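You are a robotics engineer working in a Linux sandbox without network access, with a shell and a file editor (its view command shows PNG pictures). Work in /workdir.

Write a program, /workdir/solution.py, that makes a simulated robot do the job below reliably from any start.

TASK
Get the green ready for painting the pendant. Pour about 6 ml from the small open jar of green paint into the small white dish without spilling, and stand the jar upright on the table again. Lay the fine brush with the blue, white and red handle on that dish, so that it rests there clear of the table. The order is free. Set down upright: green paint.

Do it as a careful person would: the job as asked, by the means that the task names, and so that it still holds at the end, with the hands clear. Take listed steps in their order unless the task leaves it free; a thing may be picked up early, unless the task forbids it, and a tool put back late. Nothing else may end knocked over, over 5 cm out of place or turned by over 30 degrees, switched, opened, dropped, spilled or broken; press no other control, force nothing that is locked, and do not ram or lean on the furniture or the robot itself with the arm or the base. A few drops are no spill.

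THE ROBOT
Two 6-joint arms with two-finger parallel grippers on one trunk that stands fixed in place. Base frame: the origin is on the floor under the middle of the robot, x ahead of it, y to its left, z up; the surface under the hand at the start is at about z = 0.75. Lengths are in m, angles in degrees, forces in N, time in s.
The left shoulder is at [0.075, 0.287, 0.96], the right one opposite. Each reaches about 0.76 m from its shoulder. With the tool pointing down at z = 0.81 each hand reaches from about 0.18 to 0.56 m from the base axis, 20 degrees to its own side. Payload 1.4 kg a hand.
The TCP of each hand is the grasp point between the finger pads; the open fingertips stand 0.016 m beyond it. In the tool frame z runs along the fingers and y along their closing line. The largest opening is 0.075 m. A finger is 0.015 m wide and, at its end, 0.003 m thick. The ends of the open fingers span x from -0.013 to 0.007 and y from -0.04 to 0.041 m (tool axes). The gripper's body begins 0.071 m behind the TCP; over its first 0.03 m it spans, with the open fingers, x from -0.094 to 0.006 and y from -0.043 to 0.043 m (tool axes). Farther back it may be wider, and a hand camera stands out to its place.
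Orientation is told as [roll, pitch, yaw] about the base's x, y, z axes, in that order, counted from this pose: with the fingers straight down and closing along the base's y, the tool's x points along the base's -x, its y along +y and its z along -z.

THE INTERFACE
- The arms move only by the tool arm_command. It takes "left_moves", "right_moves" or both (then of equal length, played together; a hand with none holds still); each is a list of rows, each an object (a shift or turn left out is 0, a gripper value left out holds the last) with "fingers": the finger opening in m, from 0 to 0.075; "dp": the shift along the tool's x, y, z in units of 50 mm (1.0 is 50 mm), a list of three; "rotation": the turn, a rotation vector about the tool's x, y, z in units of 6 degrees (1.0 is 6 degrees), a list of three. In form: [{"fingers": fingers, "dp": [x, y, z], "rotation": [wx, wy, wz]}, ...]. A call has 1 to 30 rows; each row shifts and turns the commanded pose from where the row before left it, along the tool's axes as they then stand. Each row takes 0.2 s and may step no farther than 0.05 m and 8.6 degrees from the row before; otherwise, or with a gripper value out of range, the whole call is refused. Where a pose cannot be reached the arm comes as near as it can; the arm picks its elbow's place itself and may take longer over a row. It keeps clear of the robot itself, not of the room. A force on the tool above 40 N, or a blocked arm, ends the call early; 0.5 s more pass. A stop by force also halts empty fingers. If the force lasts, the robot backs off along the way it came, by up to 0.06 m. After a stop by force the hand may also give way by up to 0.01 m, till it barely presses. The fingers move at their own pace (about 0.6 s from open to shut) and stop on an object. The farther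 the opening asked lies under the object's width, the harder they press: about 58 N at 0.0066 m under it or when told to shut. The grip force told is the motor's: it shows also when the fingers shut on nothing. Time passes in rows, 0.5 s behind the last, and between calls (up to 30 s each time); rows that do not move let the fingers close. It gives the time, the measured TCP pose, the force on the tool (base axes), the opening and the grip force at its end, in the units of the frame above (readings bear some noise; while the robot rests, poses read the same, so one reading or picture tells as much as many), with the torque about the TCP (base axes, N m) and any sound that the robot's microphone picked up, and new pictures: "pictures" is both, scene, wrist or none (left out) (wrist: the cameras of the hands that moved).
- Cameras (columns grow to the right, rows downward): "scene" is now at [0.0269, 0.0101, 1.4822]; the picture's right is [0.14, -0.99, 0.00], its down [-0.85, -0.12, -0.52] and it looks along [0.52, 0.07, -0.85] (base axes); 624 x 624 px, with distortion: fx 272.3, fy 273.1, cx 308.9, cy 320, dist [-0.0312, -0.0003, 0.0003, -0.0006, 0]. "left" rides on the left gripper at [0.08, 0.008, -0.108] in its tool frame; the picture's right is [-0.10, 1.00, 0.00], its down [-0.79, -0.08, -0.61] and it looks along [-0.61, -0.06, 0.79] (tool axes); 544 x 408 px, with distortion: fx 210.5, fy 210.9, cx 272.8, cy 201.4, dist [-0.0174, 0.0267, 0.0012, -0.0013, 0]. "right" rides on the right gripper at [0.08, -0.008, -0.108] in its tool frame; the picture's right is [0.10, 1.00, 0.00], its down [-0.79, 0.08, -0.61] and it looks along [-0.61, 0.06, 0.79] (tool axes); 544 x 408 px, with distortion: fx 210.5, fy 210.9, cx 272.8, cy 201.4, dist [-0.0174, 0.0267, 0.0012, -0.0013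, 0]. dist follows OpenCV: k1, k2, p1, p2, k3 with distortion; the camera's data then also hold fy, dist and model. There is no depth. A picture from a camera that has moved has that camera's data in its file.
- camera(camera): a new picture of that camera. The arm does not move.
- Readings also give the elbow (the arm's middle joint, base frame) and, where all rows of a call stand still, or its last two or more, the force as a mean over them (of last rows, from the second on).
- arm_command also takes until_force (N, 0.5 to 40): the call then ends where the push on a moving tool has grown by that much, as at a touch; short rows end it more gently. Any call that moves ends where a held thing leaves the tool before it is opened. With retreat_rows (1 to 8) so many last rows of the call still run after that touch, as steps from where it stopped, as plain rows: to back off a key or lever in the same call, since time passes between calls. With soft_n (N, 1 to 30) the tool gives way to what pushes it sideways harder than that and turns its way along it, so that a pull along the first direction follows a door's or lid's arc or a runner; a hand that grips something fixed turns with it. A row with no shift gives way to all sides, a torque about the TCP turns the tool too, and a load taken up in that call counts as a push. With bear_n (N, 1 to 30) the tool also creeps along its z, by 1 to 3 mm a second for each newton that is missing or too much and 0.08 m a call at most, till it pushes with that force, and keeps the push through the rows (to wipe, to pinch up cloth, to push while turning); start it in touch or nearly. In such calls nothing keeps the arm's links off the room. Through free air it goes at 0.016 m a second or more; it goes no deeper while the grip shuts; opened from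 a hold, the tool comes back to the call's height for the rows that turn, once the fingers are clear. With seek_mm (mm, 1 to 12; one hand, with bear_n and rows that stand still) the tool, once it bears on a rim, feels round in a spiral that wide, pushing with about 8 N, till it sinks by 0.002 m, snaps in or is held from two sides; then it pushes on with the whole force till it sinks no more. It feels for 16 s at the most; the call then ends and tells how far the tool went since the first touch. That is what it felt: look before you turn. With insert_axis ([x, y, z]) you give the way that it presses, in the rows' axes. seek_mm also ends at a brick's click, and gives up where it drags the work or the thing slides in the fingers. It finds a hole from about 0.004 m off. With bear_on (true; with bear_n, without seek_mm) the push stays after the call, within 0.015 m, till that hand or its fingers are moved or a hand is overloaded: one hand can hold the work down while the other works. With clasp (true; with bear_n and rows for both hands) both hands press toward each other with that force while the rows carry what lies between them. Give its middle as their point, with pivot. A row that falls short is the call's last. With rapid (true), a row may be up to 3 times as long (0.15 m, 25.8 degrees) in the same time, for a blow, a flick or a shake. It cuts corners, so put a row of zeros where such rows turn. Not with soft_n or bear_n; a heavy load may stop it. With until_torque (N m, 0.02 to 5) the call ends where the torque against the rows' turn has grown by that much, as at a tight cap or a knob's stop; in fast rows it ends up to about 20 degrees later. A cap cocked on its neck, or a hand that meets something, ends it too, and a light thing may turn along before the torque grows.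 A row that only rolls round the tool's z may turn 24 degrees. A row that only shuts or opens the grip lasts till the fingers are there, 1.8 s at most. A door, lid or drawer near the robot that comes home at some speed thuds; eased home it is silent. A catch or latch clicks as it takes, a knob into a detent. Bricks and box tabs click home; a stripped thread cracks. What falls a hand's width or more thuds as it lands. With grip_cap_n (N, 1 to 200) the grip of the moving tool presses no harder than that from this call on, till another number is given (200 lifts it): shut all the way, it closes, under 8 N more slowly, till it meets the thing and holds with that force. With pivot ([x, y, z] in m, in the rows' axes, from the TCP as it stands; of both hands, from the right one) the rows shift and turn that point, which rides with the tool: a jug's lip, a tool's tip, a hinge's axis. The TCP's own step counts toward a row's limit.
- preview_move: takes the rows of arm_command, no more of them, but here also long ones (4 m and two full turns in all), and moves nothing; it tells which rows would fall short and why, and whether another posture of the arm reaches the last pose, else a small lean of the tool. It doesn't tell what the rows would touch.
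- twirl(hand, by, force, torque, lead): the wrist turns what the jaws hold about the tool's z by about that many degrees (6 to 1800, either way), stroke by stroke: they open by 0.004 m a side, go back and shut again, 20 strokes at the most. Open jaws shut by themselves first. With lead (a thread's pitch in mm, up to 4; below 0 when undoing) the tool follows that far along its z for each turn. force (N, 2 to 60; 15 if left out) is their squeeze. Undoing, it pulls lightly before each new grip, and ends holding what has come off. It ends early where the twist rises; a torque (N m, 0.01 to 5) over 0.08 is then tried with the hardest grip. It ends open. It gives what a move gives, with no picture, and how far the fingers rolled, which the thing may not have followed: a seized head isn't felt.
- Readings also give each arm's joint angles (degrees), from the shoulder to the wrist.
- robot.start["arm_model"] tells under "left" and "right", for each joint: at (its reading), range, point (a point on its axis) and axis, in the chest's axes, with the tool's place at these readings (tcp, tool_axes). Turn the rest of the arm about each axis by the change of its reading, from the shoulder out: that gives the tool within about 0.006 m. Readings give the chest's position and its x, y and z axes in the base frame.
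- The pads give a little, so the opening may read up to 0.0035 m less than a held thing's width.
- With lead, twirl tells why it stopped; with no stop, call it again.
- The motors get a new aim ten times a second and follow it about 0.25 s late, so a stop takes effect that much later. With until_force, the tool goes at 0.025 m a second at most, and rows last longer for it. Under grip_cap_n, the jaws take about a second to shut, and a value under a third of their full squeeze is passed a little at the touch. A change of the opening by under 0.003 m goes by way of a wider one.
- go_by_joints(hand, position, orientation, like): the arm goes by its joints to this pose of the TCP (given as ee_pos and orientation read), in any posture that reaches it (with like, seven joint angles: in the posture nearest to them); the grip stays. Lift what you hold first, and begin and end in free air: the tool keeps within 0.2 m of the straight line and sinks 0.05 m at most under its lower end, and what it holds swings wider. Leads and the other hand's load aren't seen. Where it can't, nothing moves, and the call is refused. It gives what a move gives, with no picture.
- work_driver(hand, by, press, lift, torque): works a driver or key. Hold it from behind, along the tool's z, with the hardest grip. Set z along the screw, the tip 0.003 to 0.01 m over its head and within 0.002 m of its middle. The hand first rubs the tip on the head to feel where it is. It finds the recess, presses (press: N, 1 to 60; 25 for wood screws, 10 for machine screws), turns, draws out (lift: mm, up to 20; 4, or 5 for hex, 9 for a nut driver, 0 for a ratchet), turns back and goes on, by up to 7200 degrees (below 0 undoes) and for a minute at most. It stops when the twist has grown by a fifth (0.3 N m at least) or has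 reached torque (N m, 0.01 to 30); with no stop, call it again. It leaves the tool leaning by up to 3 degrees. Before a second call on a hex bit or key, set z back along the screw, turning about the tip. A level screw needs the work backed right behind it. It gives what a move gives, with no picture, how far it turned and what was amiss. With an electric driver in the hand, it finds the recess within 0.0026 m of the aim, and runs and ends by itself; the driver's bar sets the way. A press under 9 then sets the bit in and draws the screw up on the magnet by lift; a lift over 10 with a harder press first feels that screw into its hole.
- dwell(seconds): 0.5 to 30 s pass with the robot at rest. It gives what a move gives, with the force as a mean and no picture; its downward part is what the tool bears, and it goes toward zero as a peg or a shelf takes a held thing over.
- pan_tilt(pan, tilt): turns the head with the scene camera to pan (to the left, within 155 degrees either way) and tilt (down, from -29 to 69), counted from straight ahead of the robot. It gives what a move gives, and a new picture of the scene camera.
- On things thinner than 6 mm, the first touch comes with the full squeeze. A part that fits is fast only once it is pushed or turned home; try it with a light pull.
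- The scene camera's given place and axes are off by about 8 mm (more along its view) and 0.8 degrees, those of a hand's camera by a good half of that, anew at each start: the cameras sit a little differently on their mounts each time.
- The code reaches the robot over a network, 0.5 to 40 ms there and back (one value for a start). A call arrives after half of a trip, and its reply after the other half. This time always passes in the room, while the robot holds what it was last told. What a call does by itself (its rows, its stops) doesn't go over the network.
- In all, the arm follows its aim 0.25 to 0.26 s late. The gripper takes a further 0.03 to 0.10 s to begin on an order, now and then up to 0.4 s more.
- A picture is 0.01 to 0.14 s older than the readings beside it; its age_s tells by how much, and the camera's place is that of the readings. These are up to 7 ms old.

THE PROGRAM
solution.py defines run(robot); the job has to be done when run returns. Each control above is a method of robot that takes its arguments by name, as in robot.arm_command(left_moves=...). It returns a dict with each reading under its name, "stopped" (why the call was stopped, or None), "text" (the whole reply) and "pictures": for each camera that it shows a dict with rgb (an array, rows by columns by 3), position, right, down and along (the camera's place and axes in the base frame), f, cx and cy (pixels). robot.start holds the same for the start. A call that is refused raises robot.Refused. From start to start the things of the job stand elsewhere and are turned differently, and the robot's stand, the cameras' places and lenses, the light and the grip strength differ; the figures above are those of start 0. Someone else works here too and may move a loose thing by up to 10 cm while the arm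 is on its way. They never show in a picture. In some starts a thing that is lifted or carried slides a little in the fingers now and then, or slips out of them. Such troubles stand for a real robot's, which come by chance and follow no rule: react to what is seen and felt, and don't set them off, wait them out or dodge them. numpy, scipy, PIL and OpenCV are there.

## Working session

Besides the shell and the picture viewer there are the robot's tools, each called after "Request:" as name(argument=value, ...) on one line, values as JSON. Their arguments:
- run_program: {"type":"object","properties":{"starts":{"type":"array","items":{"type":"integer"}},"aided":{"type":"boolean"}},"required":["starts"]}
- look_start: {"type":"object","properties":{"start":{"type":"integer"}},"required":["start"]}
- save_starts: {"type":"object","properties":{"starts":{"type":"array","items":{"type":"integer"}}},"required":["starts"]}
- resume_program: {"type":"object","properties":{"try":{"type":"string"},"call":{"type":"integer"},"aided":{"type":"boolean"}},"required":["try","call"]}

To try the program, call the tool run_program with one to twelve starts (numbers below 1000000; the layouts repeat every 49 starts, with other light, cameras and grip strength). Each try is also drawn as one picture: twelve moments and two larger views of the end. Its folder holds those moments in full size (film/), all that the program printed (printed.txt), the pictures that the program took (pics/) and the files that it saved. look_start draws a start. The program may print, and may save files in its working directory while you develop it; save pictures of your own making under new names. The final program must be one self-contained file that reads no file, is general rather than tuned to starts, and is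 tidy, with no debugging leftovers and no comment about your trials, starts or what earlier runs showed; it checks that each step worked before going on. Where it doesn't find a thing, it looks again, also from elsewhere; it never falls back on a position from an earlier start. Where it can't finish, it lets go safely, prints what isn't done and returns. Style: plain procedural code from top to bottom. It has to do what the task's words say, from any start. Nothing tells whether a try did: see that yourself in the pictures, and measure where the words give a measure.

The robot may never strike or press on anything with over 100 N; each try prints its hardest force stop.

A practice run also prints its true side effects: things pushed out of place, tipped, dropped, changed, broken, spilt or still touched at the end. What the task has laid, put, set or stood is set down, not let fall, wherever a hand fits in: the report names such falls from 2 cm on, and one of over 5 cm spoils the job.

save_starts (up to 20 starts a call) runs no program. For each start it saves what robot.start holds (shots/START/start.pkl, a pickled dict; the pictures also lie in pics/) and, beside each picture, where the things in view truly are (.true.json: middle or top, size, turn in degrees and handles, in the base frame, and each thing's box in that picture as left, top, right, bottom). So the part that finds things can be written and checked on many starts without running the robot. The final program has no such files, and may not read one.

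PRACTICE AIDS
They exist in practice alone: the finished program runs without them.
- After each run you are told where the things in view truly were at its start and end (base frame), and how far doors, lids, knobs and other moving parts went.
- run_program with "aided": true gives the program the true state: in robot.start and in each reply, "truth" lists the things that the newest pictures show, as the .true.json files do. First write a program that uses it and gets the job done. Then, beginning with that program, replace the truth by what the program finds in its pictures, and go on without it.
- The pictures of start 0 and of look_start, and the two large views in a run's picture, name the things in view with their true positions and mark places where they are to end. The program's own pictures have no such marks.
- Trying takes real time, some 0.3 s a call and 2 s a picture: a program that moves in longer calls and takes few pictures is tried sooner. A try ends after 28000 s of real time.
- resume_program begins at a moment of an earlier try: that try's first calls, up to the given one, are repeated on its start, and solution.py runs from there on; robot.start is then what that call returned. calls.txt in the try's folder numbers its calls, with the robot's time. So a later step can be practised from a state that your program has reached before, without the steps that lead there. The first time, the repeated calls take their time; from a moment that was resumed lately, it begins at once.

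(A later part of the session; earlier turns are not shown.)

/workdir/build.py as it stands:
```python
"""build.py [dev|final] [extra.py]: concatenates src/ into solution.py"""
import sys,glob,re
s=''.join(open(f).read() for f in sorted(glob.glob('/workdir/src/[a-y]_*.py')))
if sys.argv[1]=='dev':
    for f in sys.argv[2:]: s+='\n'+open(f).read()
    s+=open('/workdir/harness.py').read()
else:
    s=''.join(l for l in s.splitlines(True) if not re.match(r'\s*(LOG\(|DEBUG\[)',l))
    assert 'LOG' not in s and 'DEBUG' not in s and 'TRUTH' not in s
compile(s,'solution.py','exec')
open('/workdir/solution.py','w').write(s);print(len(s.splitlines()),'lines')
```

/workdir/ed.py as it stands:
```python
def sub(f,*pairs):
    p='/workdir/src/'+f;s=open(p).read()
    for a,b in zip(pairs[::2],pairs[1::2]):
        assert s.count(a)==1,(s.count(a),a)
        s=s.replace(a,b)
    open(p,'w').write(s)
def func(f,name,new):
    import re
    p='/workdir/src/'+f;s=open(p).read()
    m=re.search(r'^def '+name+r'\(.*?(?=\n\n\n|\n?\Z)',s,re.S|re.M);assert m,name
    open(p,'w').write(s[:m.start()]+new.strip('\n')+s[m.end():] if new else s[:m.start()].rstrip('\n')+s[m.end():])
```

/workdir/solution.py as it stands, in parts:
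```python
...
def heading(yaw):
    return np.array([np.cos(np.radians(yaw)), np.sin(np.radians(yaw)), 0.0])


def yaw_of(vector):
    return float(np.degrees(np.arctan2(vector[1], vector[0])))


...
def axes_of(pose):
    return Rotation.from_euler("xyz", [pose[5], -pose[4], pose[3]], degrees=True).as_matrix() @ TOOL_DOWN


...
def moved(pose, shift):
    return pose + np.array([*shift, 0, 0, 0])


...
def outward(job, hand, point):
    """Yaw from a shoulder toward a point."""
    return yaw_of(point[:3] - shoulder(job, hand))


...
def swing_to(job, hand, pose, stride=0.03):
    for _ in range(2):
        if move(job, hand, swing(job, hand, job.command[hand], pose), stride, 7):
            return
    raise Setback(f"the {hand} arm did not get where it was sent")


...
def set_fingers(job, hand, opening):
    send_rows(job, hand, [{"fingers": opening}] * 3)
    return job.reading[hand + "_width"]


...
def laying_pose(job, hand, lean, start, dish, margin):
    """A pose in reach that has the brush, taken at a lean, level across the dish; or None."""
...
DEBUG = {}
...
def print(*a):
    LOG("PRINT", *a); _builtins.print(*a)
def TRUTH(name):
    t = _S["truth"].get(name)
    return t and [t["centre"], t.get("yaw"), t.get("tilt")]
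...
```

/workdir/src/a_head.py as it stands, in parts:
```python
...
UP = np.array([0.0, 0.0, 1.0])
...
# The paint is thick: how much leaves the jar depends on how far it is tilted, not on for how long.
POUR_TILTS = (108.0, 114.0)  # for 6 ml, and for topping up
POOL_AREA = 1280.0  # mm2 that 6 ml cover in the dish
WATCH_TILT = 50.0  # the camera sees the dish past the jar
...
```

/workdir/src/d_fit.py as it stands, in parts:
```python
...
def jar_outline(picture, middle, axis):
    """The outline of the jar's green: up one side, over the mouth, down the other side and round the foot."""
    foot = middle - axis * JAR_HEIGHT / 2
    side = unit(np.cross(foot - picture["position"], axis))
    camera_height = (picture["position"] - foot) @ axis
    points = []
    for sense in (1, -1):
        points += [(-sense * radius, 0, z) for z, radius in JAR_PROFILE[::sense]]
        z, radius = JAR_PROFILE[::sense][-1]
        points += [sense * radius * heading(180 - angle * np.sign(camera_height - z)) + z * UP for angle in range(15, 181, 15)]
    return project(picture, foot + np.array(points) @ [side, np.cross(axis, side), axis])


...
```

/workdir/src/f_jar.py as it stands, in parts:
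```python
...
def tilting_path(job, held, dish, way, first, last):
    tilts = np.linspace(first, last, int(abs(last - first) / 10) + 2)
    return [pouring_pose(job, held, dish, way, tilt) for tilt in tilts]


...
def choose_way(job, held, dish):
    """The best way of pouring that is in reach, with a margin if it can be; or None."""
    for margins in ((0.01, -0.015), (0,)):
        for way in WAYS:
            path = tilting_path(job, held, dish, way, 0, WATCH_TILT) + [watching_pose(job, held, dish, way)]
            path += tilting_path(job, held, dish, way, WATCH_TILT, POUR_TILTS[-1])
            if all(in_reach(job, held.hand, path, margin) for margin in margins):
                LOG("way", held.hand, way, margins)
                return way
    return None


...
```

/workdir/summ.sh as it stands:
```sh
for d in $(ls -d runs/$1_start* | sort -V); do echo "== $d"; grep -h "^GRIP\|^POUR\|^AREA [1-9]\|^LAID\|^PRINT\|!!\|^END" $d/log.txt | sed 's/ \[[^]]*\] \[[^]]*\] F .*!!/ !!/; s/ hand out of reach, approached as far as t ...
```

Request:
run_program(starts=[25,26,33,34,35,36], aided=true)

```text
start 25: the program ran to its end; ended at 77 s after 68 calls; force stops 0; side effects: jar green tipped; spilled 5 ml or g; jar green is still touched; something was spilt; picture: runs/034_start25/film.png
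truly, at the start (base frame, m): green paint jar middle [0.573, -0.053, 0.768], turned 20.0 degrees; mixing dish middle [0.298, 0.081, 0.763], turned -161.0 degrees; work table top [0.665, -0.05, 0.75], turned -90.0 degrees; fine paint brush middle [0.246, -0.219, 0.753], turned 37.0 degrees; half-painted pendant middle [0.45, -0.051, 0.751], turned -90.0 degrees; flat paint brush middle [0.405, 0.285, 0.754], turned -98.0 degrees; green paint jar lid middle [0.502, -0.147, 0.755], turned -90.0 degrees; resin brush middle [0.438, 0.285, 0.753], turned -94.0 degrees; blue paint jar lid middle [0.525, -0.325, 0.785], turned -80.0 degrees; blue paint jar middle [0.525, -0.325, 0.768], turned -80.0 degrees; wooden liner brush middle [0.415, -0.395, 0.753], turned 103.0 degrees; red and white earring middle [0.597, -0.224, 0.751], turned 122.0 degrees; yellow paint jar lid middle [0.655, 0.078, 0.785], turned -68.0 degrees; orange paint jar lid middle [0.664, 0.153, 0.785], turned -124.0 degrees; cotton bud middle [0.485, -0.41, 0.752], turned 70.0 degrees; yellow paint jar middle [0.655, 0.078, 0.768], turned -68.0 degrees
truly, at the end (base frame, m): green paint jar middle [0.339, 0.006, 0.824], turned 129.0 degrees; mixing dish middle [0.298, 0.081, 0.763], turned -161.0 degrees; work table top [0.665, -0.05, 0.75], turned -90.0 degrees; fine paint brush middle [0.246, -0.219, 0.753], turned 37.0 degrees; half-painted pendant middle [0.45, -0.051, 0.751], turned -90.0 degrees; green paint jar lid middle [0.502, -0.147, 0.755], turned -90.0 degrees; wooden liner brush middle [0.415, -0.395, 0.753], turned 103.0 degrees; sponge middle [0.43, -0.55, 0.766]; cotton bud middle [0.485, -0.41, 0.752], turned 70.0 degrees; cotton bud middle [0.508, -0.435, 0.752], turned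 81.0 degrees; blue paint jar lid middle [0.525, -0.325, 0.785], turned -80.0 degrees; yellow paint jar lid middle [0.655, 0.078, 0.785], turned -68.0 degrees; yellow paint jar middle [0.655, 0.078, 0.768], turned -68.0 degrees; necklace middle [0.522, -0.512, 0.752], turned -90.0 degrees; white paint jar lid middle [0.672, 0.005, 0.785], turned -98.0 degrees; blue paint jar middle [0.525, -0.325, 0.768], turned -80.0 degrees
truly, parts that move: banding wheel turns from 0 (shut) to 360 (open) degrees: -0 at the start, -0 to -0 on the way, -0 at the end
POUR 101 [[0.341, 0.007, 0.827], 175.0, 102]

start 26: the program ran to its end; ended at 82 s after 80 calls; force stops 0; side effects: jar green tipped; spilled 6 ml or g; jar green is still touched; something was spilt; picture: runs/034_start26/film.png
truly, at the start (base frame, m): green paint jar middle [0.671, 0.007, 0.768], turned -24.0 degrees; mixing dish middle [0.325, 0.053, 0.763], turned -35.0 degrees; work table top [0.765, 0.0, 0.75], turned -90.0 degrees; fine paint brush middle [0.375, -0.165, 0.753], turned -19.0 degrees; flat paint brush middle [0.505, 0.335, 0.754], turned -98.0 degrees; half-painted pendant middle [0.55, -0.001, 0.751], turned -90.0 degrees; resin brush middle [0.538, 0.335, 0.753], turned -94.0 degrees; green paint jar lid middle [0.602, -0.097, 0.755], turned -90.0 degrees; wooden liner brush middle [0.515, -0.345, 0.753], turned 103.0 degrees
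truly, at the end (base frame, m): green paint jar middle [0.363, 0.002, 0.82], turned 4.0 degrees; mixing dish middle [0.325, 0.053, 0.763], turned -35.0 degrees; work table top [0.765, 0.0, 0.75], turned -90.0 degrees; fine paint brush middle [0.375, -0.165, 0.753], turned -19.0 degrees; half-painted pendant middle [0.55, -0.001, 0.751], turned -90.0 degrees; green paint jar lid middle [0.602, -0.097, 0.755], turned -90.0 degrees; sponge middle [0.53, -0.5, 0.766]; wooden liner brush middle [0.515, -0.345, 0.753], turned 103.0 degrees; cotton bud middle [0.585, -0.36, 0.752], turned 70.0 degrees; blue paint jar lid middle [0.625, -0.275, 0.785], turned -80.0 degrees; red and white earring middle [0.697, -0.174, 0.751], turned 122.0 degrees; cotton bud middle [0.608, -0.385, 0.752], turned 81.0 degrees; blue paint jar middle [0.625, -0.275, 0.768], turned -80.0 degrees; necklace middle [0.622, -0.462, 0.752], turned -90.0 degrees; yellow paint jar lid middle [0.755, 0.128, 0.785], turned -68.0 degrees; white paint jar lid middle [0.772, 0.055, 0.785], turned -98.0 degrees
truly, parts that move: banding wheel turns from 0 (shut) to 360 (open) degrees: -0 at the start, -0 to -0 on the way, -0 at the end
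POUR 104 [[0.377, -0.011, 0.829], -131.0, 104]

start 33: the program ran to its end; ended at 78 s after 68 calls; force stops 0; side effects: jar green tipped; spilled 5 ml or g; jar green is still touched; something was spilt; picture: runs/034_start33/film.png
truly, at the start (base frame, m): green paint jar middle [0.585, 0.023, 0.768], turned 157.0 degrees; mixing dish middle [0.342, 0.09, 0.763], turned 156.0 degrees; work table top [0.765, -0.05, 0.75], turned -90.0 degrees; fine paint brush middle [0.473, -0.077, 0.753], turned 102.0 degrees; flat paint brush middle [0.505, 0.285, 0.754], turned -98.0 degrees; resin brush middle [0.538, 0.285, 0.753], turned -94.0 degrees; half-painted pendant middle [0.55, -0.051, 0.751], turned -90.0 degrees; green paint jar lid middle [0.602, -0.147, 0.755], turned -90.0 degrees
truly, at the end (base frame, m): green paint jar middle [0.403, 0.022, 0.826], turned -100.0 degrees; mixing dish middle [0.342, 0.09, 0.763], turned 156.0 degrees; work table top [0.765, -0.05, 0.75], turned -90.0 degrees; fine paint brush middle [0.473, -0.077, 0.753], turned 102.0 degrees; half-painted pendant middle [0.55, -0.051, 0.751], turned -90.0 degrees; green paint jar lid middle [0.602, -0.147, 0.755], turned -90.0 degrees; wooden liner brush middle [0.515, -0.395, 0.753], turned 103.0 degrees; sponge middle [0.53, -0.55, 0.766]; yellow paint jar lid middle [0.755, 0.078, 0.785], turned -68.0 degrees; yellow paint jar middle [0.755, 0.078, 0.768], turned -68.0 degrees; cotton bud middle [0.585, -0.41, 0.752], turned 70.0 degrees; white paint jar lid middle [0.772, 0.005, 0.785], turned -98.0 degrees; white paint jar middle [0.772, 0.005, 0.768], turned -98.0 degrees; cotton bud middle [0.608, -0.435, 0.752], turned 81.0 degrees; orange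 paint jar lid middle [0.764, 0.153, 0.785], turned -124.0 degrees; blue paint jar lid middle [0.625, -0.325, 0.785], turned -80.0 degrees
truly, parts that move: banding wheel turns from 0 (shut) to 360 (open) degrees: -0 at the start, -0 to -0 on the way, -0 at the end
POUR 108 [[0.417, 0.026, 0.834], 50.0, 105]

start 34: the program ran to its end; ended at 77 s after 68 calls; force stops 0; side effects: jar green tipped; spilled 6 ml or g; jar green is still touched; something was spilt; picture: runs/034_start34/film.png
truly, at the start (base frame, m): green paint jar middle [0.574, -0.035, 0.768], turned 45.0 degrees; mixing dish middle [0.361, 0.124, 0.763], turned 131.0 degrees; work table top [0.715, 0.0, 0.75], turned -90.0 degrees; fine paint brush middle [0.319, -0.222, 0.753], turned -112.0 degrees; flat paint brush middle [0.455, 0.335, 0.754], turned -98.0 degrees; half-painted pendant middle [0.5, -0.001, 0.751], turned -90.0 degrees; resin brush middle [0.488, 0.335, 0.753], turned -94.0 degrees; green paint jar lid middle [0.552, -0.097, 0.755], turned -90.0 degrees; wooden liner brush middle [0.465, -0.345, 0.753], turned 103.0 degrees; blue paint jar lid middle [0.575, -0.275, 0.785], turned -80.0 degrees; blue paint jar middle [0.575, -0.275, 0.768], turned -80.0 degrees
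truly, at the end (base frame, m): green paint jar middle [0.423, 0.063, 0.825], turned 177.0 degrees; mixing dish middle [0.361, 0.124, 0.763], turned 131.0 degrees; work table top [0.715, 0.0, 0.75], turned -90.0 degrees; fine paint brush middle [0.319, -0.222, 0.753], turned -112.0 degrees; half-painted pendant middle [0.5, -0.001, 0.751], turned -90.0 degrees; green paint jar lid middle [0.552, -0.097, 0.755], turned -90.0 degrees; yellow paint jar lid middle [0.705, 0.128, 0.785], turned -68.0 degrees; yellow paint jar middle [0.705, 0.128, 0.768], turned -68.0 degrees; sponge middle [0.48, -0.5, 0.766]; white paint jar lid middle [0.722, 0.055, 0.785], turned -98.0 degrees; white paint jar middle [0.722, 0.055, 0.768], turned -98.0 degrees; wooden liner brush middle [0.465, -0.345, 0.753], turned 103.0 degrees; orange paint jar lid middle [0.714, 0.203, 0.785], turned -124.0 degrees; orange paint jar middle [0.714, 0.203, 0.768], turned -124.0 degrees; red and white earring middle [0.647, -0.174, 0.751], turned 122.0 degrees; cotton bud middle [0.535, -0.36, 0.752], turned 70.0 degrees
truly, parts that move: banding wheel turns from 0 (shut) to 360 (open) degrees: -0 at the start, -0 to -0 on the way, -0 at the end
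POUR 110 [[0.428, 0.061, 0.84], 170.0, 107]

start 35: the program ran to its end; ended at 120 s after 119 calls; force stops 0; side effects: jar green tipped; spilled 6 ml or g; jar green is still touched; something was spilt; picture: runs/034_start35/film.png
truly, at the start (base frame, m): green paint jar middle [0.547, -0.083, 0.768], turned 78.0 degrees; mixing dish middle [0.41, 0.106, 0.763], turned -169.0 degrees; work table top [0.815, 0.0, 0.75], turned -90.0 degrees; fine paint brush middle [0.313, -0.084, 0.753], turned -66.0 degrees; sponge middle [0.58, -0.5, 0.766]; wooden liner brush middle [0.565, -0.345, 0.753], turned 103.0 degrees; flat paint brush middle [0.555, 0.335, 0.754], turned -98.0 degrees; resin brush middle [0.588, 0.335, 0.753], turned -94.0 degrees; half-painted pendant middle [0.6, -0.001, 0.751], turned -90.0 degrees; cotton bud middle [0.635, -0.36, 0.752], turned 70.0 degrees
truly, at the end (base frame, m): green paint jar middle [0.5, 0.074, 0.829], turned -37.0 degrees; mixing dish middle [0.41, 0.106, 0.763], turned -169.0 degrees; work table top [0.815, 0.0, 0.75], turned -90.0 degrees; half-painted pendant middle [0.6, -0.001, 0.751], turned -90.0 degrees; green paint jar lid middle [0.652, -0.097, 0.755], turned -90.0 degrees; flat paint brush middle [0.555, 0.335, 0.754], turned -98.0 degrees; resin brush middle [0.588, 0.335, 0.753], turned -94.0 degrees; yellow paint jar lid middle [0.805, 0.128, 0.785], turned -68.0 degrees; yellow paint jar middle [0.805, 0.128, 0.768], turned -68.0 degrees; white paint jar lid middle [0.822, 0.055, 0.785], turned -98.0 degrees; white paint jar middle [0.822, 0.055, 0.768], turned -98.0 degrees; sponge middle [0.58, -0.5, 0.766]; orange paint jar lid middle [0.814, 0.203, 0.785],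 turned -124.0 degrees; orange paint jar middle [0.814, 0.203, 0.768], turned -124.0 degrees; wooden liner brush middle [0.565, -0.345, 0.753], turned 103.0 degrees; red and white earring middle [0.747, -0.174, 0.751], turned 122.0 degrees
truly, parts that move: banding wheel turns from 0 (shut) to 360 (open) degrees: -0 at the start, -0 to -0 on the way, -0 at the end
Setback: the jar has slid in the fingers
POUR 113 [[0.507, 0.068, 0.878], -64.0, 111]

start 36: the program ran to its end; ended at 81 s after 69 calls; force stops 0; side effects: jar green tipped; spilled 6 ml or g; jar green is still touched; something was spilt; picture: runs/034_start36/film.png
truly, at the start (base frame, m): green paint jar middle [0.665, 0.016, 0.768], turned 29.0 degrees; mixing dish middle [0.403, 0.083, 0.763], turned -64.0 degrees; work table top [0.715, 0.0, 0.75], turned -90.0 degrees; fine paint brush middle [0.272, -0.074, 0.753], turned 162.0 degrees; flat paint brush middle [0.455, 0.335, 0.754], turned -98.0 degrees; half-painted pendant middle [0.5, -0.001, 0.751], turned -90.0 degrees; resin brush middle [0.488, 0.335, 0.753], turned -94.0 degrees; green paint jar lid middle [0.552, -0.097, 0.755], turned -90.0 degrees; wooden liner brush middle [0.465, -0.345, 0.753], turned 103.0 degrees; blue paint jar lid middle [0.575, -0.275, 0.785], turned -80.0 degrees; blue paint jar middle [0.575, -0.275, 0.768], turned -80.0 degrees; cotton bud middle [0.535, -0.36, 0.752], turned 70.0 degrees
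truly, at the end (base frame, m): green paint jar middle [0.483, 0.059, 0.821], turned -68.0 degrees; mixing dish middle [0.403, 0.083, 0.763], turned -64.0 degrees; work table top [0.715, 0.0, 0.75], turned -90.0 degrees; half-painted pendant middle [0.5, -0.001, 0.751], turned -90.0 degrees; green paint jar lid middle [0.552, -0.097, 0.755], turned -90.0 degrees; yellow paint jar lid middle [0.705, 0.128, 0.785], turned -68.0 degrees; yellow paint jar middle [0.705, 0.128, 0.768], turned -68.0 degrees; white paint jar lid middle [0.722, 0.055, 0.785], turned -98.0 degrees; white paint jar middle [0.722, 0.055, 0.768], turned -98.0 degrees; orange paint jar lid middle [0.714, 0.203, 0.785], turned -124.0 degrees; orange paint jar middle [0.714, 0.203, 0.768], turned -124.0 degrees; resin brush middle [0.488, 0.335, 0.753], turned -94.0 degrees; flat paint brush middle [0.455, 0.335, 0.754], turned -98.0 degrees; sponge middle [0.48, -0.5, 0.766]; black paint jar lid middle [0.768, 0.104, 0.785], turned -115.0 degrees; red and white earring middle [0.647, -0.174, 0.751], turned 122.0 degrees
truly, parts that move: banding wheel turns from 0 (shut) to 360 (open) degrees: -0 at the start, -0 to -0 on the way, -0 at the end
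POUR 116 [[0.473, 0.055, 0.838], -35.0, 119]
```

```bash
cd /workdir && python build.py dev
```

```text
1189 lines
```

```bash
cd /workdir && cat > e1.py <<'EOF'
from ed import *
sub('a_head.py','''POUR_TILTS = (108.0, 114.0)  # for 6 ml, and for topping up
''','''POUR_TILTS = (111.0, 118.0)  # for 6 ml, and for topping up
PLANNED_TILT = 114.0  # that a way of pouring has to reach
''','POOL_AREA = 1280.0','POOL_AREA = 1350.0')
sub('f_jar.py','path += tilting_path(job, held, dish, way, WATCH_TILT, POUR_TILTS[-1])','path += tilting_path(job, held, dish, way, WATCH_TILT, PLANNED_TILT)','way, WATCH_TILT, POUR_TILTS[-1])','way, WATCH_TILT, PLANNED_TILT)')
sub('d_fit.py','''        points += [sense * radius * heading(180 - angle * np.sign(camera_height - z)) + z * UP for angle in range(15, 181, 15)]
''','''        angles = 180 - np.arange(15, 181, 15) * np.sign(camera_height - z)
        points += [sense * radius * heading(angle) + z * UP for angle in angles]
''')
EOF
python e1.py; python build.py final; awk 'length>120{print FILENAME": "FNR}' solution.py; python -m pyflakes solution.py 2>&1 | head; python - <<'EOF'
import re,ast
s=open('/workdir/solution.py').read()
t=ast.parse(s)
names=[n.id for st in t.body if isinstance(st,ast.Assign) for n in ast.walk(st.targets[0]) if isinstance(n,ast.Name)]+[st.name for st in t.body if isinstance(st,ast.FunctionDef)]
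print([n for n in names if len(re.findall(r'\b'+n+r'\b',s))<2])
for f in t.body:
    if isinstance(f,ast.FunctionDef):
        st={n.id for n in ast.walk(f) if isinstance(n,ast.Name) and isinstance(n.ctx,ast.Store)}|{a.arg for a in f.args.args}
        ld={n.id for n in ast.walk(f) if isinstance(n,ast.Name) and isinstance(n.ctx,ast.Load)}
        if st-ld-{'_'}: print(f.name,st-ld)
EOF
sed -n 14,75p solution.py; cat > exp/p5.py <<'EOF'
# fault injection: drop the brush once on its way; pour from a 35 degree grip up to the top-up tilt
JAR_LEANS=(35,52,55,58,61)
POUR_TILTS=(95.0,118.0)
_bring=bring_brush_over_dish
def bring_brush_over_dish(job):
    if not DEBUG.get("dropped"):
        DEBUG["dropped"]=1
        hand=job.held.hand
        pose=laying_pose(job,hand,job.held.lean,job.command[hand],job.seen["dish"],0.012)
        k=round(TRUTH("mixing dish")[0][0]*1000)%3
        along=heading(yaw_of(axes_of(pose)[:,1])+90)
        off=[0.055*along,0.05*np.cross(UP,along),0.015*along][k]
        if off@heading(outward(job,hand,pose))>0: off=-off
        print("inject",k)
        swing_to(job,hand,moved(pose,0.025*UP+off),0.02)
        set_fingers(job,hand,0.02)
        set_fingers(job,hand,0.0)
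    return _bring(job)
EOF
python build.py dev exp/p5.py
```

```text
1118 lines
python3.13: No module named pyflakes
[]
fit_dish {'quality'}
from scipy.spatial.transform import Rotation

UP = np.array([0.0, 0.0, 1.0])
TRIES = 7

# The things of the job.
TABLE_Z = 0.75
WORK_MIDDLE, WORK_HALF = np.array([0.47, 0.0, TABLE_Z]), (0.4, 0.5)
DISH_RADIUS = 0.0435
RIM_Z = TABLE_Z + 0.026
JAR_HEIGHT = 0.037
JAR_Z = TABLE_Z + JAR_HEIGHT / 2
JAR_LIP = np.array([0.012, 0.0, JAR_HEIGHT / 2])
JAR_PROFILE = ((0.0025, 0.0143), (0.004, 0.015), (0.0245, 0.015), (0.0275, 0.0124), (0.037, 0.0122))  # z, radius
BRUSH_RADIUS = 0.0025
BRUSH_BANDS = np.array([(-0.092, -0.040), (-0.032, 0.025), (0.034, 0.066)])  # red, white, blue; from the middle
RESTING_GAP = 0.033  # farthest from the dish's middle that the brush's middle rests safely

# The paint is thick: how much leaves the jar depends on how far it is tilted, not on for how long.
POUR_TILTS = (111.0, 118.0)  # for 6 ml, and for topping up
PLANNED_TILT = 114.0  # that a way of pouring has to reach
POOL_AREA = 1350.0  # mm2 that 6 ml cover in the dish
WATCH_TILT = 50.0  # the camera sees the dish past the jar
BRIM_TILT = 66.0  # the paint is about to run
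SLIDE_LIMIT = 0.005

# Ways of pouring, the best first: the roll of the left wrist, the tilt at which it begins to roll,
# and how far short of a distant dish the jar stays at first.
WAYS = ((-100, 0, 0), (100, 0, 0), (-110, 0, 0.025), (110, 0, 0.025), (-113, 0, 0.055), (113, 0, 0.055),
        (-85, 0, 0), (70, 35, 0), (45, 35, 0), (25, 35, 0))

# The hands; points are in tool axes.
SIDE = {"left": 1, "right": -1}
TOOL_DOWN = np.diag([-1.0, 1.0, -1.0])
FINGER_TIP = np.array([0.0, 0.0, 0.016])
FINGER_CORNER = np.array([0.0065, 0.0, 0.016])
BODY_CORNER = np.array([-0.094, 0.0, -0.071])
CAMERA = np.array([0.08, 0.0, -0.108])
CAMERA_RADIUS = 0.022
WRIST = np.array([-0.044, 0.0, -0.166])
FINGER_ROOT = ((-0.07, 0.0, -0.071), (0.0065, 0.0, -0.071), (0.0065, 0.033, -0.071))
FINGER_OUTLINE = ((-0.032, 0.0007, -0.02), (-0.0075, 0.0007, 0.016), (0.0065, 0.0007, 0.016),
                  (0.0065, 0.0028, 0.016), (0.0065, 0.0075, -0.011), (0.0065, 0.0196, -0.04))  # y from the pad
JAR_LEANS = (35, 43, 48, 52, 55, 58, 61)
POURING_LEAN = 54  # leaning farther reaches farther, but holds the jar too high up for pouring
TRAVEL_Z = TABLE_Z + 0.11
TOUCH_STEP = 0.003

# The arms stand on a plate that overhangs the table; this is its upper front edge.
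PLATE_X, PLATE_Z = 0.166, 0.852

# Grips on the brush, the best first: how far the hand leans along the brush, and how far it tips about it.
BRUSH_GRIPS = ((0, 0), (12, 0), (6, 0), (24, 0), (-12, 0), (-20, 0),
               *product((0, -12), (8, -8)), *product((0, -12, 24), (15, -15)))
BRUSH_MARGINS = (0.025, 0.012, 0.0)  # reach to spare round a place seen from the head
CLOSE_MARGINS = (0.007, 0.0)  # and round a place seen from the hand
BRUSH_OPENING = 0.022


# ---------------------------------------------------------------- geometry

def unit(vector):
1210 lines
```

Request:
run_program(starts=[60,71,64], aided=true)

```text
start 60: the program ran to its end; ended at 228 s after 211 calls; force stops 0; side effects: none; picture: runs/035_start60/film.png
truly, at the start (base frame, m): green paint jar middle [0.443, -0.08, 0.768], turned -114.0 degrees; mixing dish middle [0.375, 0.074, 0.763], turned 171.0 degrees; work table top [0.715, 0.0, 0.75], turned -90.0 degrees; fine paint brush middle [0.351, -0.169, 0.753], turned -66.0 degrees; half-painted pendant middle [0.5, -0.001, 0.751], turned -90.0 degrees; wooden liner brush middle [0.465, -0.345, 0.753], turned 103.0 degrees; green paint jar lid middle [0.552, -0.097, 0.755], turned -90.0 degrees; flat paint brush middle [0.455, 0.335, 0.754], turned -98.0 degrees; blue paint jar lid middle [0.575, -0.275, 0.785], turned -80.0 degrees; resin brush middle [0.488, 0.335, 0.753], turned -94.0 degrees; blue paint jar middle [0.575, -0.275, 0.768], turned -80.0 degrees; cotton bud middle [0.535, -0.36, 0.752], turned 70.0 degrees; cotton bud middle [0.558, -0.385, 0.752], turned 81.0 degrees; red and white earring middle [0.647, -0.174, 0.751], turned 122.0 degrees; sponge middle [0.48, -0.5, 0.766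]
truly, at the end (base frame, m): green paint jar middle [0.393, -0.072, 0.768], turned -117.0 degrees; mixing dish middle [0.376, 0.074, 0.763], turned 171.0 degrees; work table top [0.715, 0.0, 0.75], turned -90.0 degrees; fine paint brush middle [0.369, 0.08, 0.778], turned -34.0 degrees; sponge middle [0.48, -0.5, 0.766]; wooden liner brush middle [0.465, -0.345, 0.753], turned 103.0 degrees; flat paint brush middle [0.455, 0.335, 0.754], turned -98.0 degrees; yellow pendant middle [0.53, 0.56, 0.805], turned -90.0 degrees; banding wheel middle [0.53, 0.56, 0.798], turned to -0.0 degrees (shut 0.0, open 360.0); resin brush middle [0.488, 0.335, 0.753], turned -94.0 degrees; cotton bud middle [0.535, -0.36, 0.752], turned 70.0 degrees; pencil middle [0.43, 0.62, 0.754], turned -86.0 degrees; banding wheel base middle [0.53, 0.56, 0.768], turned -90.0 degrees; cotton bud middle [0.558, -0.385, 0.752], turned 81.0 degrees; necklace middle [0.572, -0.462, 0.752], turned -90.0 degrees; blue paint jar lid middle [0.575, -0.275, 0.785], turned -80.0 degrees
truly, parts that move: banding wheel turns from 0 (shut) to 360 (open) degrees: -0 at the start, -0 to -0 on the way, -0 at the end
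inject 0
Setback: the brush has left the fingers

start 71: the program ran to its end; ended at 250 s after 235 calls; force stops 0; side effects: none; picture: runs/035_start71/film.png
truly, at the start (base frame, m): green paint jar middle [0.417, -0.203, 0.768], turned 49.0 degrees; mixing dish middle [0.315, 0.028, 0.763], turned -95.0 degrees; work table top [0.665, -0.05, 0.75], turned -90.0 degrees; fine paint brush middle [0.292, -0.174, 0.753], turned 39.0 degrees; half-painted pendant middle [0.45, -0.051, 0.751], turned -90.0 degrees; flat paint brush middle [0.405, 0.285, 0.754], turned -98.0 degrees; green paint jar lid middle [0.502, -0.147, 0.755], turned -90.0 degrees; resin brush middle [0.438, 0.285, 0.753], turned -94.0 degrees; blue paint jar lid middle [0.525, -0.325, 0.785], turned -80.0 degrees; wooden liner brush middle [0.415, -0.395, 0.753], turned 103.0 degrees; blue paint jar middle [0.525, -0.325, 0.768], turned -80.0 degrees; cotton bud middle [0.485, -0.41, 0.752], turned 70.0 degrees; red and white earring middle [0.597, -0.224, 0.751], turned 122.0 degrees; yellow paint jar lid middle [0.655, 0.078, 0.785], turned -68.0 degrees; orange paint jar lid middle [0.664, 0.153, 0.785], turned -124.0 degrees; yellow paint jar middle [0.655, 0.078, 0.768], turned -68.0 degrees
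truly, at the end (base frame, m): green paint jar middle [0.381, -0.103, 0.768], turned 51.0 degrees; mixing dish middle [0.315, 0.028, 0.763], turned -95.0 degrees; work table top [0.665, -0.05, 0.75], turned -90.0 degrees; fine paint brush middle [0.318, 0.031, 0.778], turned 84.0 degrees; yellow pendant middle [0.48, 0.51, 0.805], turned -90.0 degrees; banding wheel middle [0.48, 0.51, 0.798], turned to -0.0 degrees (shut 0.0, open 360.0); wooden liner brush middle [0.415, -0.395, 0.753], turned 103.0 degrees; sponge middle [0.43, -0.55, 0.766]; pencil middle [0.38, 0.57, 0.754], turned -86.0 degrees; banding wheel base middle [0.48, 0.51, 0.768], turned -90.0 degrees; cotton bud middle [0.485, -0.41, 0.752], turned 70.0 degrees; flat paint brush middle [0.405, 0.285, 0.754], turned -98.0 degrees; cotton bud middle [0.508, -0.435, 0.752], turned 81.0 degrees; blue paint jar lid middle [0.525, -0.325, 0.785], turned -80.0 degrees; resin brush middle [0.438, 0.285, 0.753], turned -94.0 degrees; necklace middle [0.522, -0.512, 0.752], turned -90.0 degrees
truly, parts that move: banding wheel turns from 0 (shut) to 360 (open) degrees: -0 at the start, -0 to -0 on the way, -0 at the end
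Setback: the brush is not where it was expected
inject 0
Setback: the brush has left the fingers

start 64: the program ran to its end; ended at 175 s after 156 calls; force stops 0; side effects: none; picture: runs/035_start64/film.png
truly, at the start (base frame, m): green paint jar middle [0.598, 0.111, 0.768], turned 62.0 degrees; mixing dish middle [0.416, 0.124, 0.763], turned 84.0 degrees; work table top [0.715, 0.05, 0.75], turned -90.0 degrees; fine paint brush middle [0.396, -0.103, 0.753], turned 68.0 degrees; half-painted pendant middle [0.5, 0.049, 0.751], turned -90.0 degrees; flat paint brush middle [0.455, 0.385, 0.754], turned -98.0 degrees; green paint jar lid middle [0.552, -0.047, 0.755], turned -90.0 degrees; resin brush middle [0.488, 0.385, 0.753], turned -94.0 degrees; wooden liner brush middle [0.465, -0.295, 0.753], turned 103.0 degrees; blue paint jar lid middle [0.575, -0.225, 0.785], turned -80.0 degrees; blue paint jar middle [0.575, -0.225, 0.768], turned -80.0 degrees; cotton bud middle [0.535, -0.31, 0.752], turned 70.0 degrees; red and white earring middle [0.647, -0.124, 0.751], turned 122.0 degrees
truly, at the end (base frame, m): green paint jar middle [0.559, 0.127, 0.768], turned 61.0 degrees; mixing dish middle [0.416, 0.124, 0.763], turned 84.0 degrees; work table top [0.715, 0.05, 0.75], turned -90.0 degrees; fine paint brush middle [0.424, 0.115, 0.778], turned 124.0 degrees; sponge middle [0.48, -0.45, 0.766]; flat paint brush middle [0.455, 0.385, 0.754], turned -98.0 degrees; resin brush middle [0.488, 0.385, 0.753], turned -94.0 degrees; wooden liner brush middle [0.465, -0.295, 0.753], turned 103.0 degrees; yellow pendant middle [0.53, 0.61, 0.805], turned -90.0 degrees; banding wheel middle [0.53, 0.61, 0.798], turned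 to -0.0 degrees (shut 0.0, open 360.0); cotton bud middle [0.535, -0.31, 0.752], turned 70.0 degrees; necklace middle [0.572, -0.412, 0.752], turned -90.0 degrees; cotton bud middle [0.558, -0.335, 0.752], turned 81.0 degrees; pencil middle [0.43, 0.67, 0.754], turned -86.0 degrees; banding wheel base middle [0.53, 0.61, 0.768], turned -90.0 degrees; blue paint jar lid middle [0.575, -0.225, 0.785], turned -80.0 degrees
truly, parts that move: banding wheel turns from 0 (shut) to 360 (open) degrees: -0 at the start, -0 to -0 on the way, -0 at the end
inject 2
Setback: the brush has left the fingers
```

```bash
cd /workdir && python build.py dev; sh summ.sh 035 90
```

```text
1191 lines
== runs/035_start60
GRIP 0.0284 53.9 [0.0052 -0 0.001] 34.9
POUR 34.9 94.4 [[0.391 0.08 0.829] 114 95] [[0.375 0.074 0.763] 171 0]
AREA 942.8
POUR 34.9 117.5 [[0.387 0.074 0.872] 107 118] [[0.375 0.074 0.763] 171 0]
AREA 1480
PRINT inject 0
PRINT Setback: the brush has left the fingers
LAID [-0.0065 0.0074 0.0025]
END calls 211 clock 228.2 real 288.2
== runs/035_start64
GRIP 0.0286 54.6 [0.0039 0 0.0032] 35
POUR 35 94 [[0.425 0.134 0.831] -54 94] [[0.416 0.124 0.763] 84 0]
AREA 747.5
POUR 35 117.3 [[0.425 0.135 0.868] -48 117] [[0.416 0.124 0.763] 84 0]
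AREA 1368
PRINT inject 2
PRINT Setback: the brush has left the fingers
END calls 156 clock 174.6 real 231.8
== runs/035_start71
GRIP 0.0285 59 [0.0031 0 0.0009] 36
POUR 36 93.7 [[0.302 0.01 0.822] 165 92] [[0.315 0.028 0.763] -95 0]
AREA 870.2
POUR 36 116.9 [[0.299 0.01 0.861] 158 115] [[0.315 0.028 0.763] -95 0]
AREA 1396
PRINT Setback: the brush is not where it was expected
PRINT inject 0
PRINT Setback: the brush has left the fingers
LAID [0.003 0.0031 0.0025]
END calls 235 clock 249.7 real 313.8
```

```bash
cd /workdir && ls && wc -l src/*.py && grep -n "quality" src/*.py
```

```text
build.py
dev.py
e1.py
ed.py
exp
harness.py
kin.py
lib0.py
mont.py
old
pics
runs
shots
show.py
solution.py
src
start0
summ.sh
t1.py
t10.py
t11.py
t12.py
t13.py
t14.py
t15.py
t16.py
t17.py
t18.py
t19.py
t2.py
t3.py
t4.py
t5.py
t6.py
t7.py
t8.py
t9.py
tab.py
   70 src/a_head.py
   99 src/b_geom.py
  107 src/c_scene.py
  126 src/d_fit.py
  214 src/e_move.py
  335 src/f_jar.py
  153 src/g_brush.py
   44 src/h_run.py
 1148 total
src/d_fit.py:96:    fits = [(values, quality) for values, quality in fits if abs(values[2]) < 0.25 * np.linalg.norm(sight)]
src/d_fit.py:116:    values, quality = fit(score, np.zeros(5), np.array([0.001, 0.001, 0.002, 0.01, 0.01]), (5, 2.5, 1, 1))
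src/e_move.py:170:    shift, quality = fit_fingers(picture, job.reading[hand + "_width"])
src/e_move.py:171:    LOG("camera", hand, shift, quality)
src/e_move.py:172:    if quality > 0.3 and np.linalg.norm(shift) < 0.02:
src/f_jar.py:49:    jar, quality = fit_jar(hand_picture(job, hand), guess, UP, search)
src/f_jar.py:50:    LOG("fit_jar", jar, quality, "truth", TRUTH("green paint jar"))
src/f_jar.py:51:    if quality < least or abs(jar[2] - JAR_Z) > 0.03:
src/f_jar.py:61:    jar, quality = fit_jar(picture, from_tool(pose, held.middle), axes_of(pose) @ held.axis, 0.018)
src/f_jar.py:62:    if quality > 0.45:
src/f_jar.py:66:    LOG("held jar", to_tool(pose, jar), quality, np.linalg.norm(held.slid), "truth", TRUTH("green paint jar"))
src/f_jar.py:221:    dish, quality = fit_dish(picture, expected if rough is None else rough)
src/f_jar.py:222:    LOG("fit_dish", dish, quality, np.degrees(DEBUG["slope"]), "truth", TRUTH("mixing dish"))
src/f_jar.py:223:    if quality < 0.5 or abs(dish[2] - RIM_Z) > 0.03:
src/f_jar.py:266:    dish, quality = fit_dish(look_at_held_jar(job), job.seen["dish"])
src/f_jar.py:267:    LOG("BRIM", dish - job.seen["dish"], quality)
src/f_jar.py:268:    return quality > 0.3 and gap(dish, job.seen["dish"]) < 0.015 and not has_slid(job)
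```

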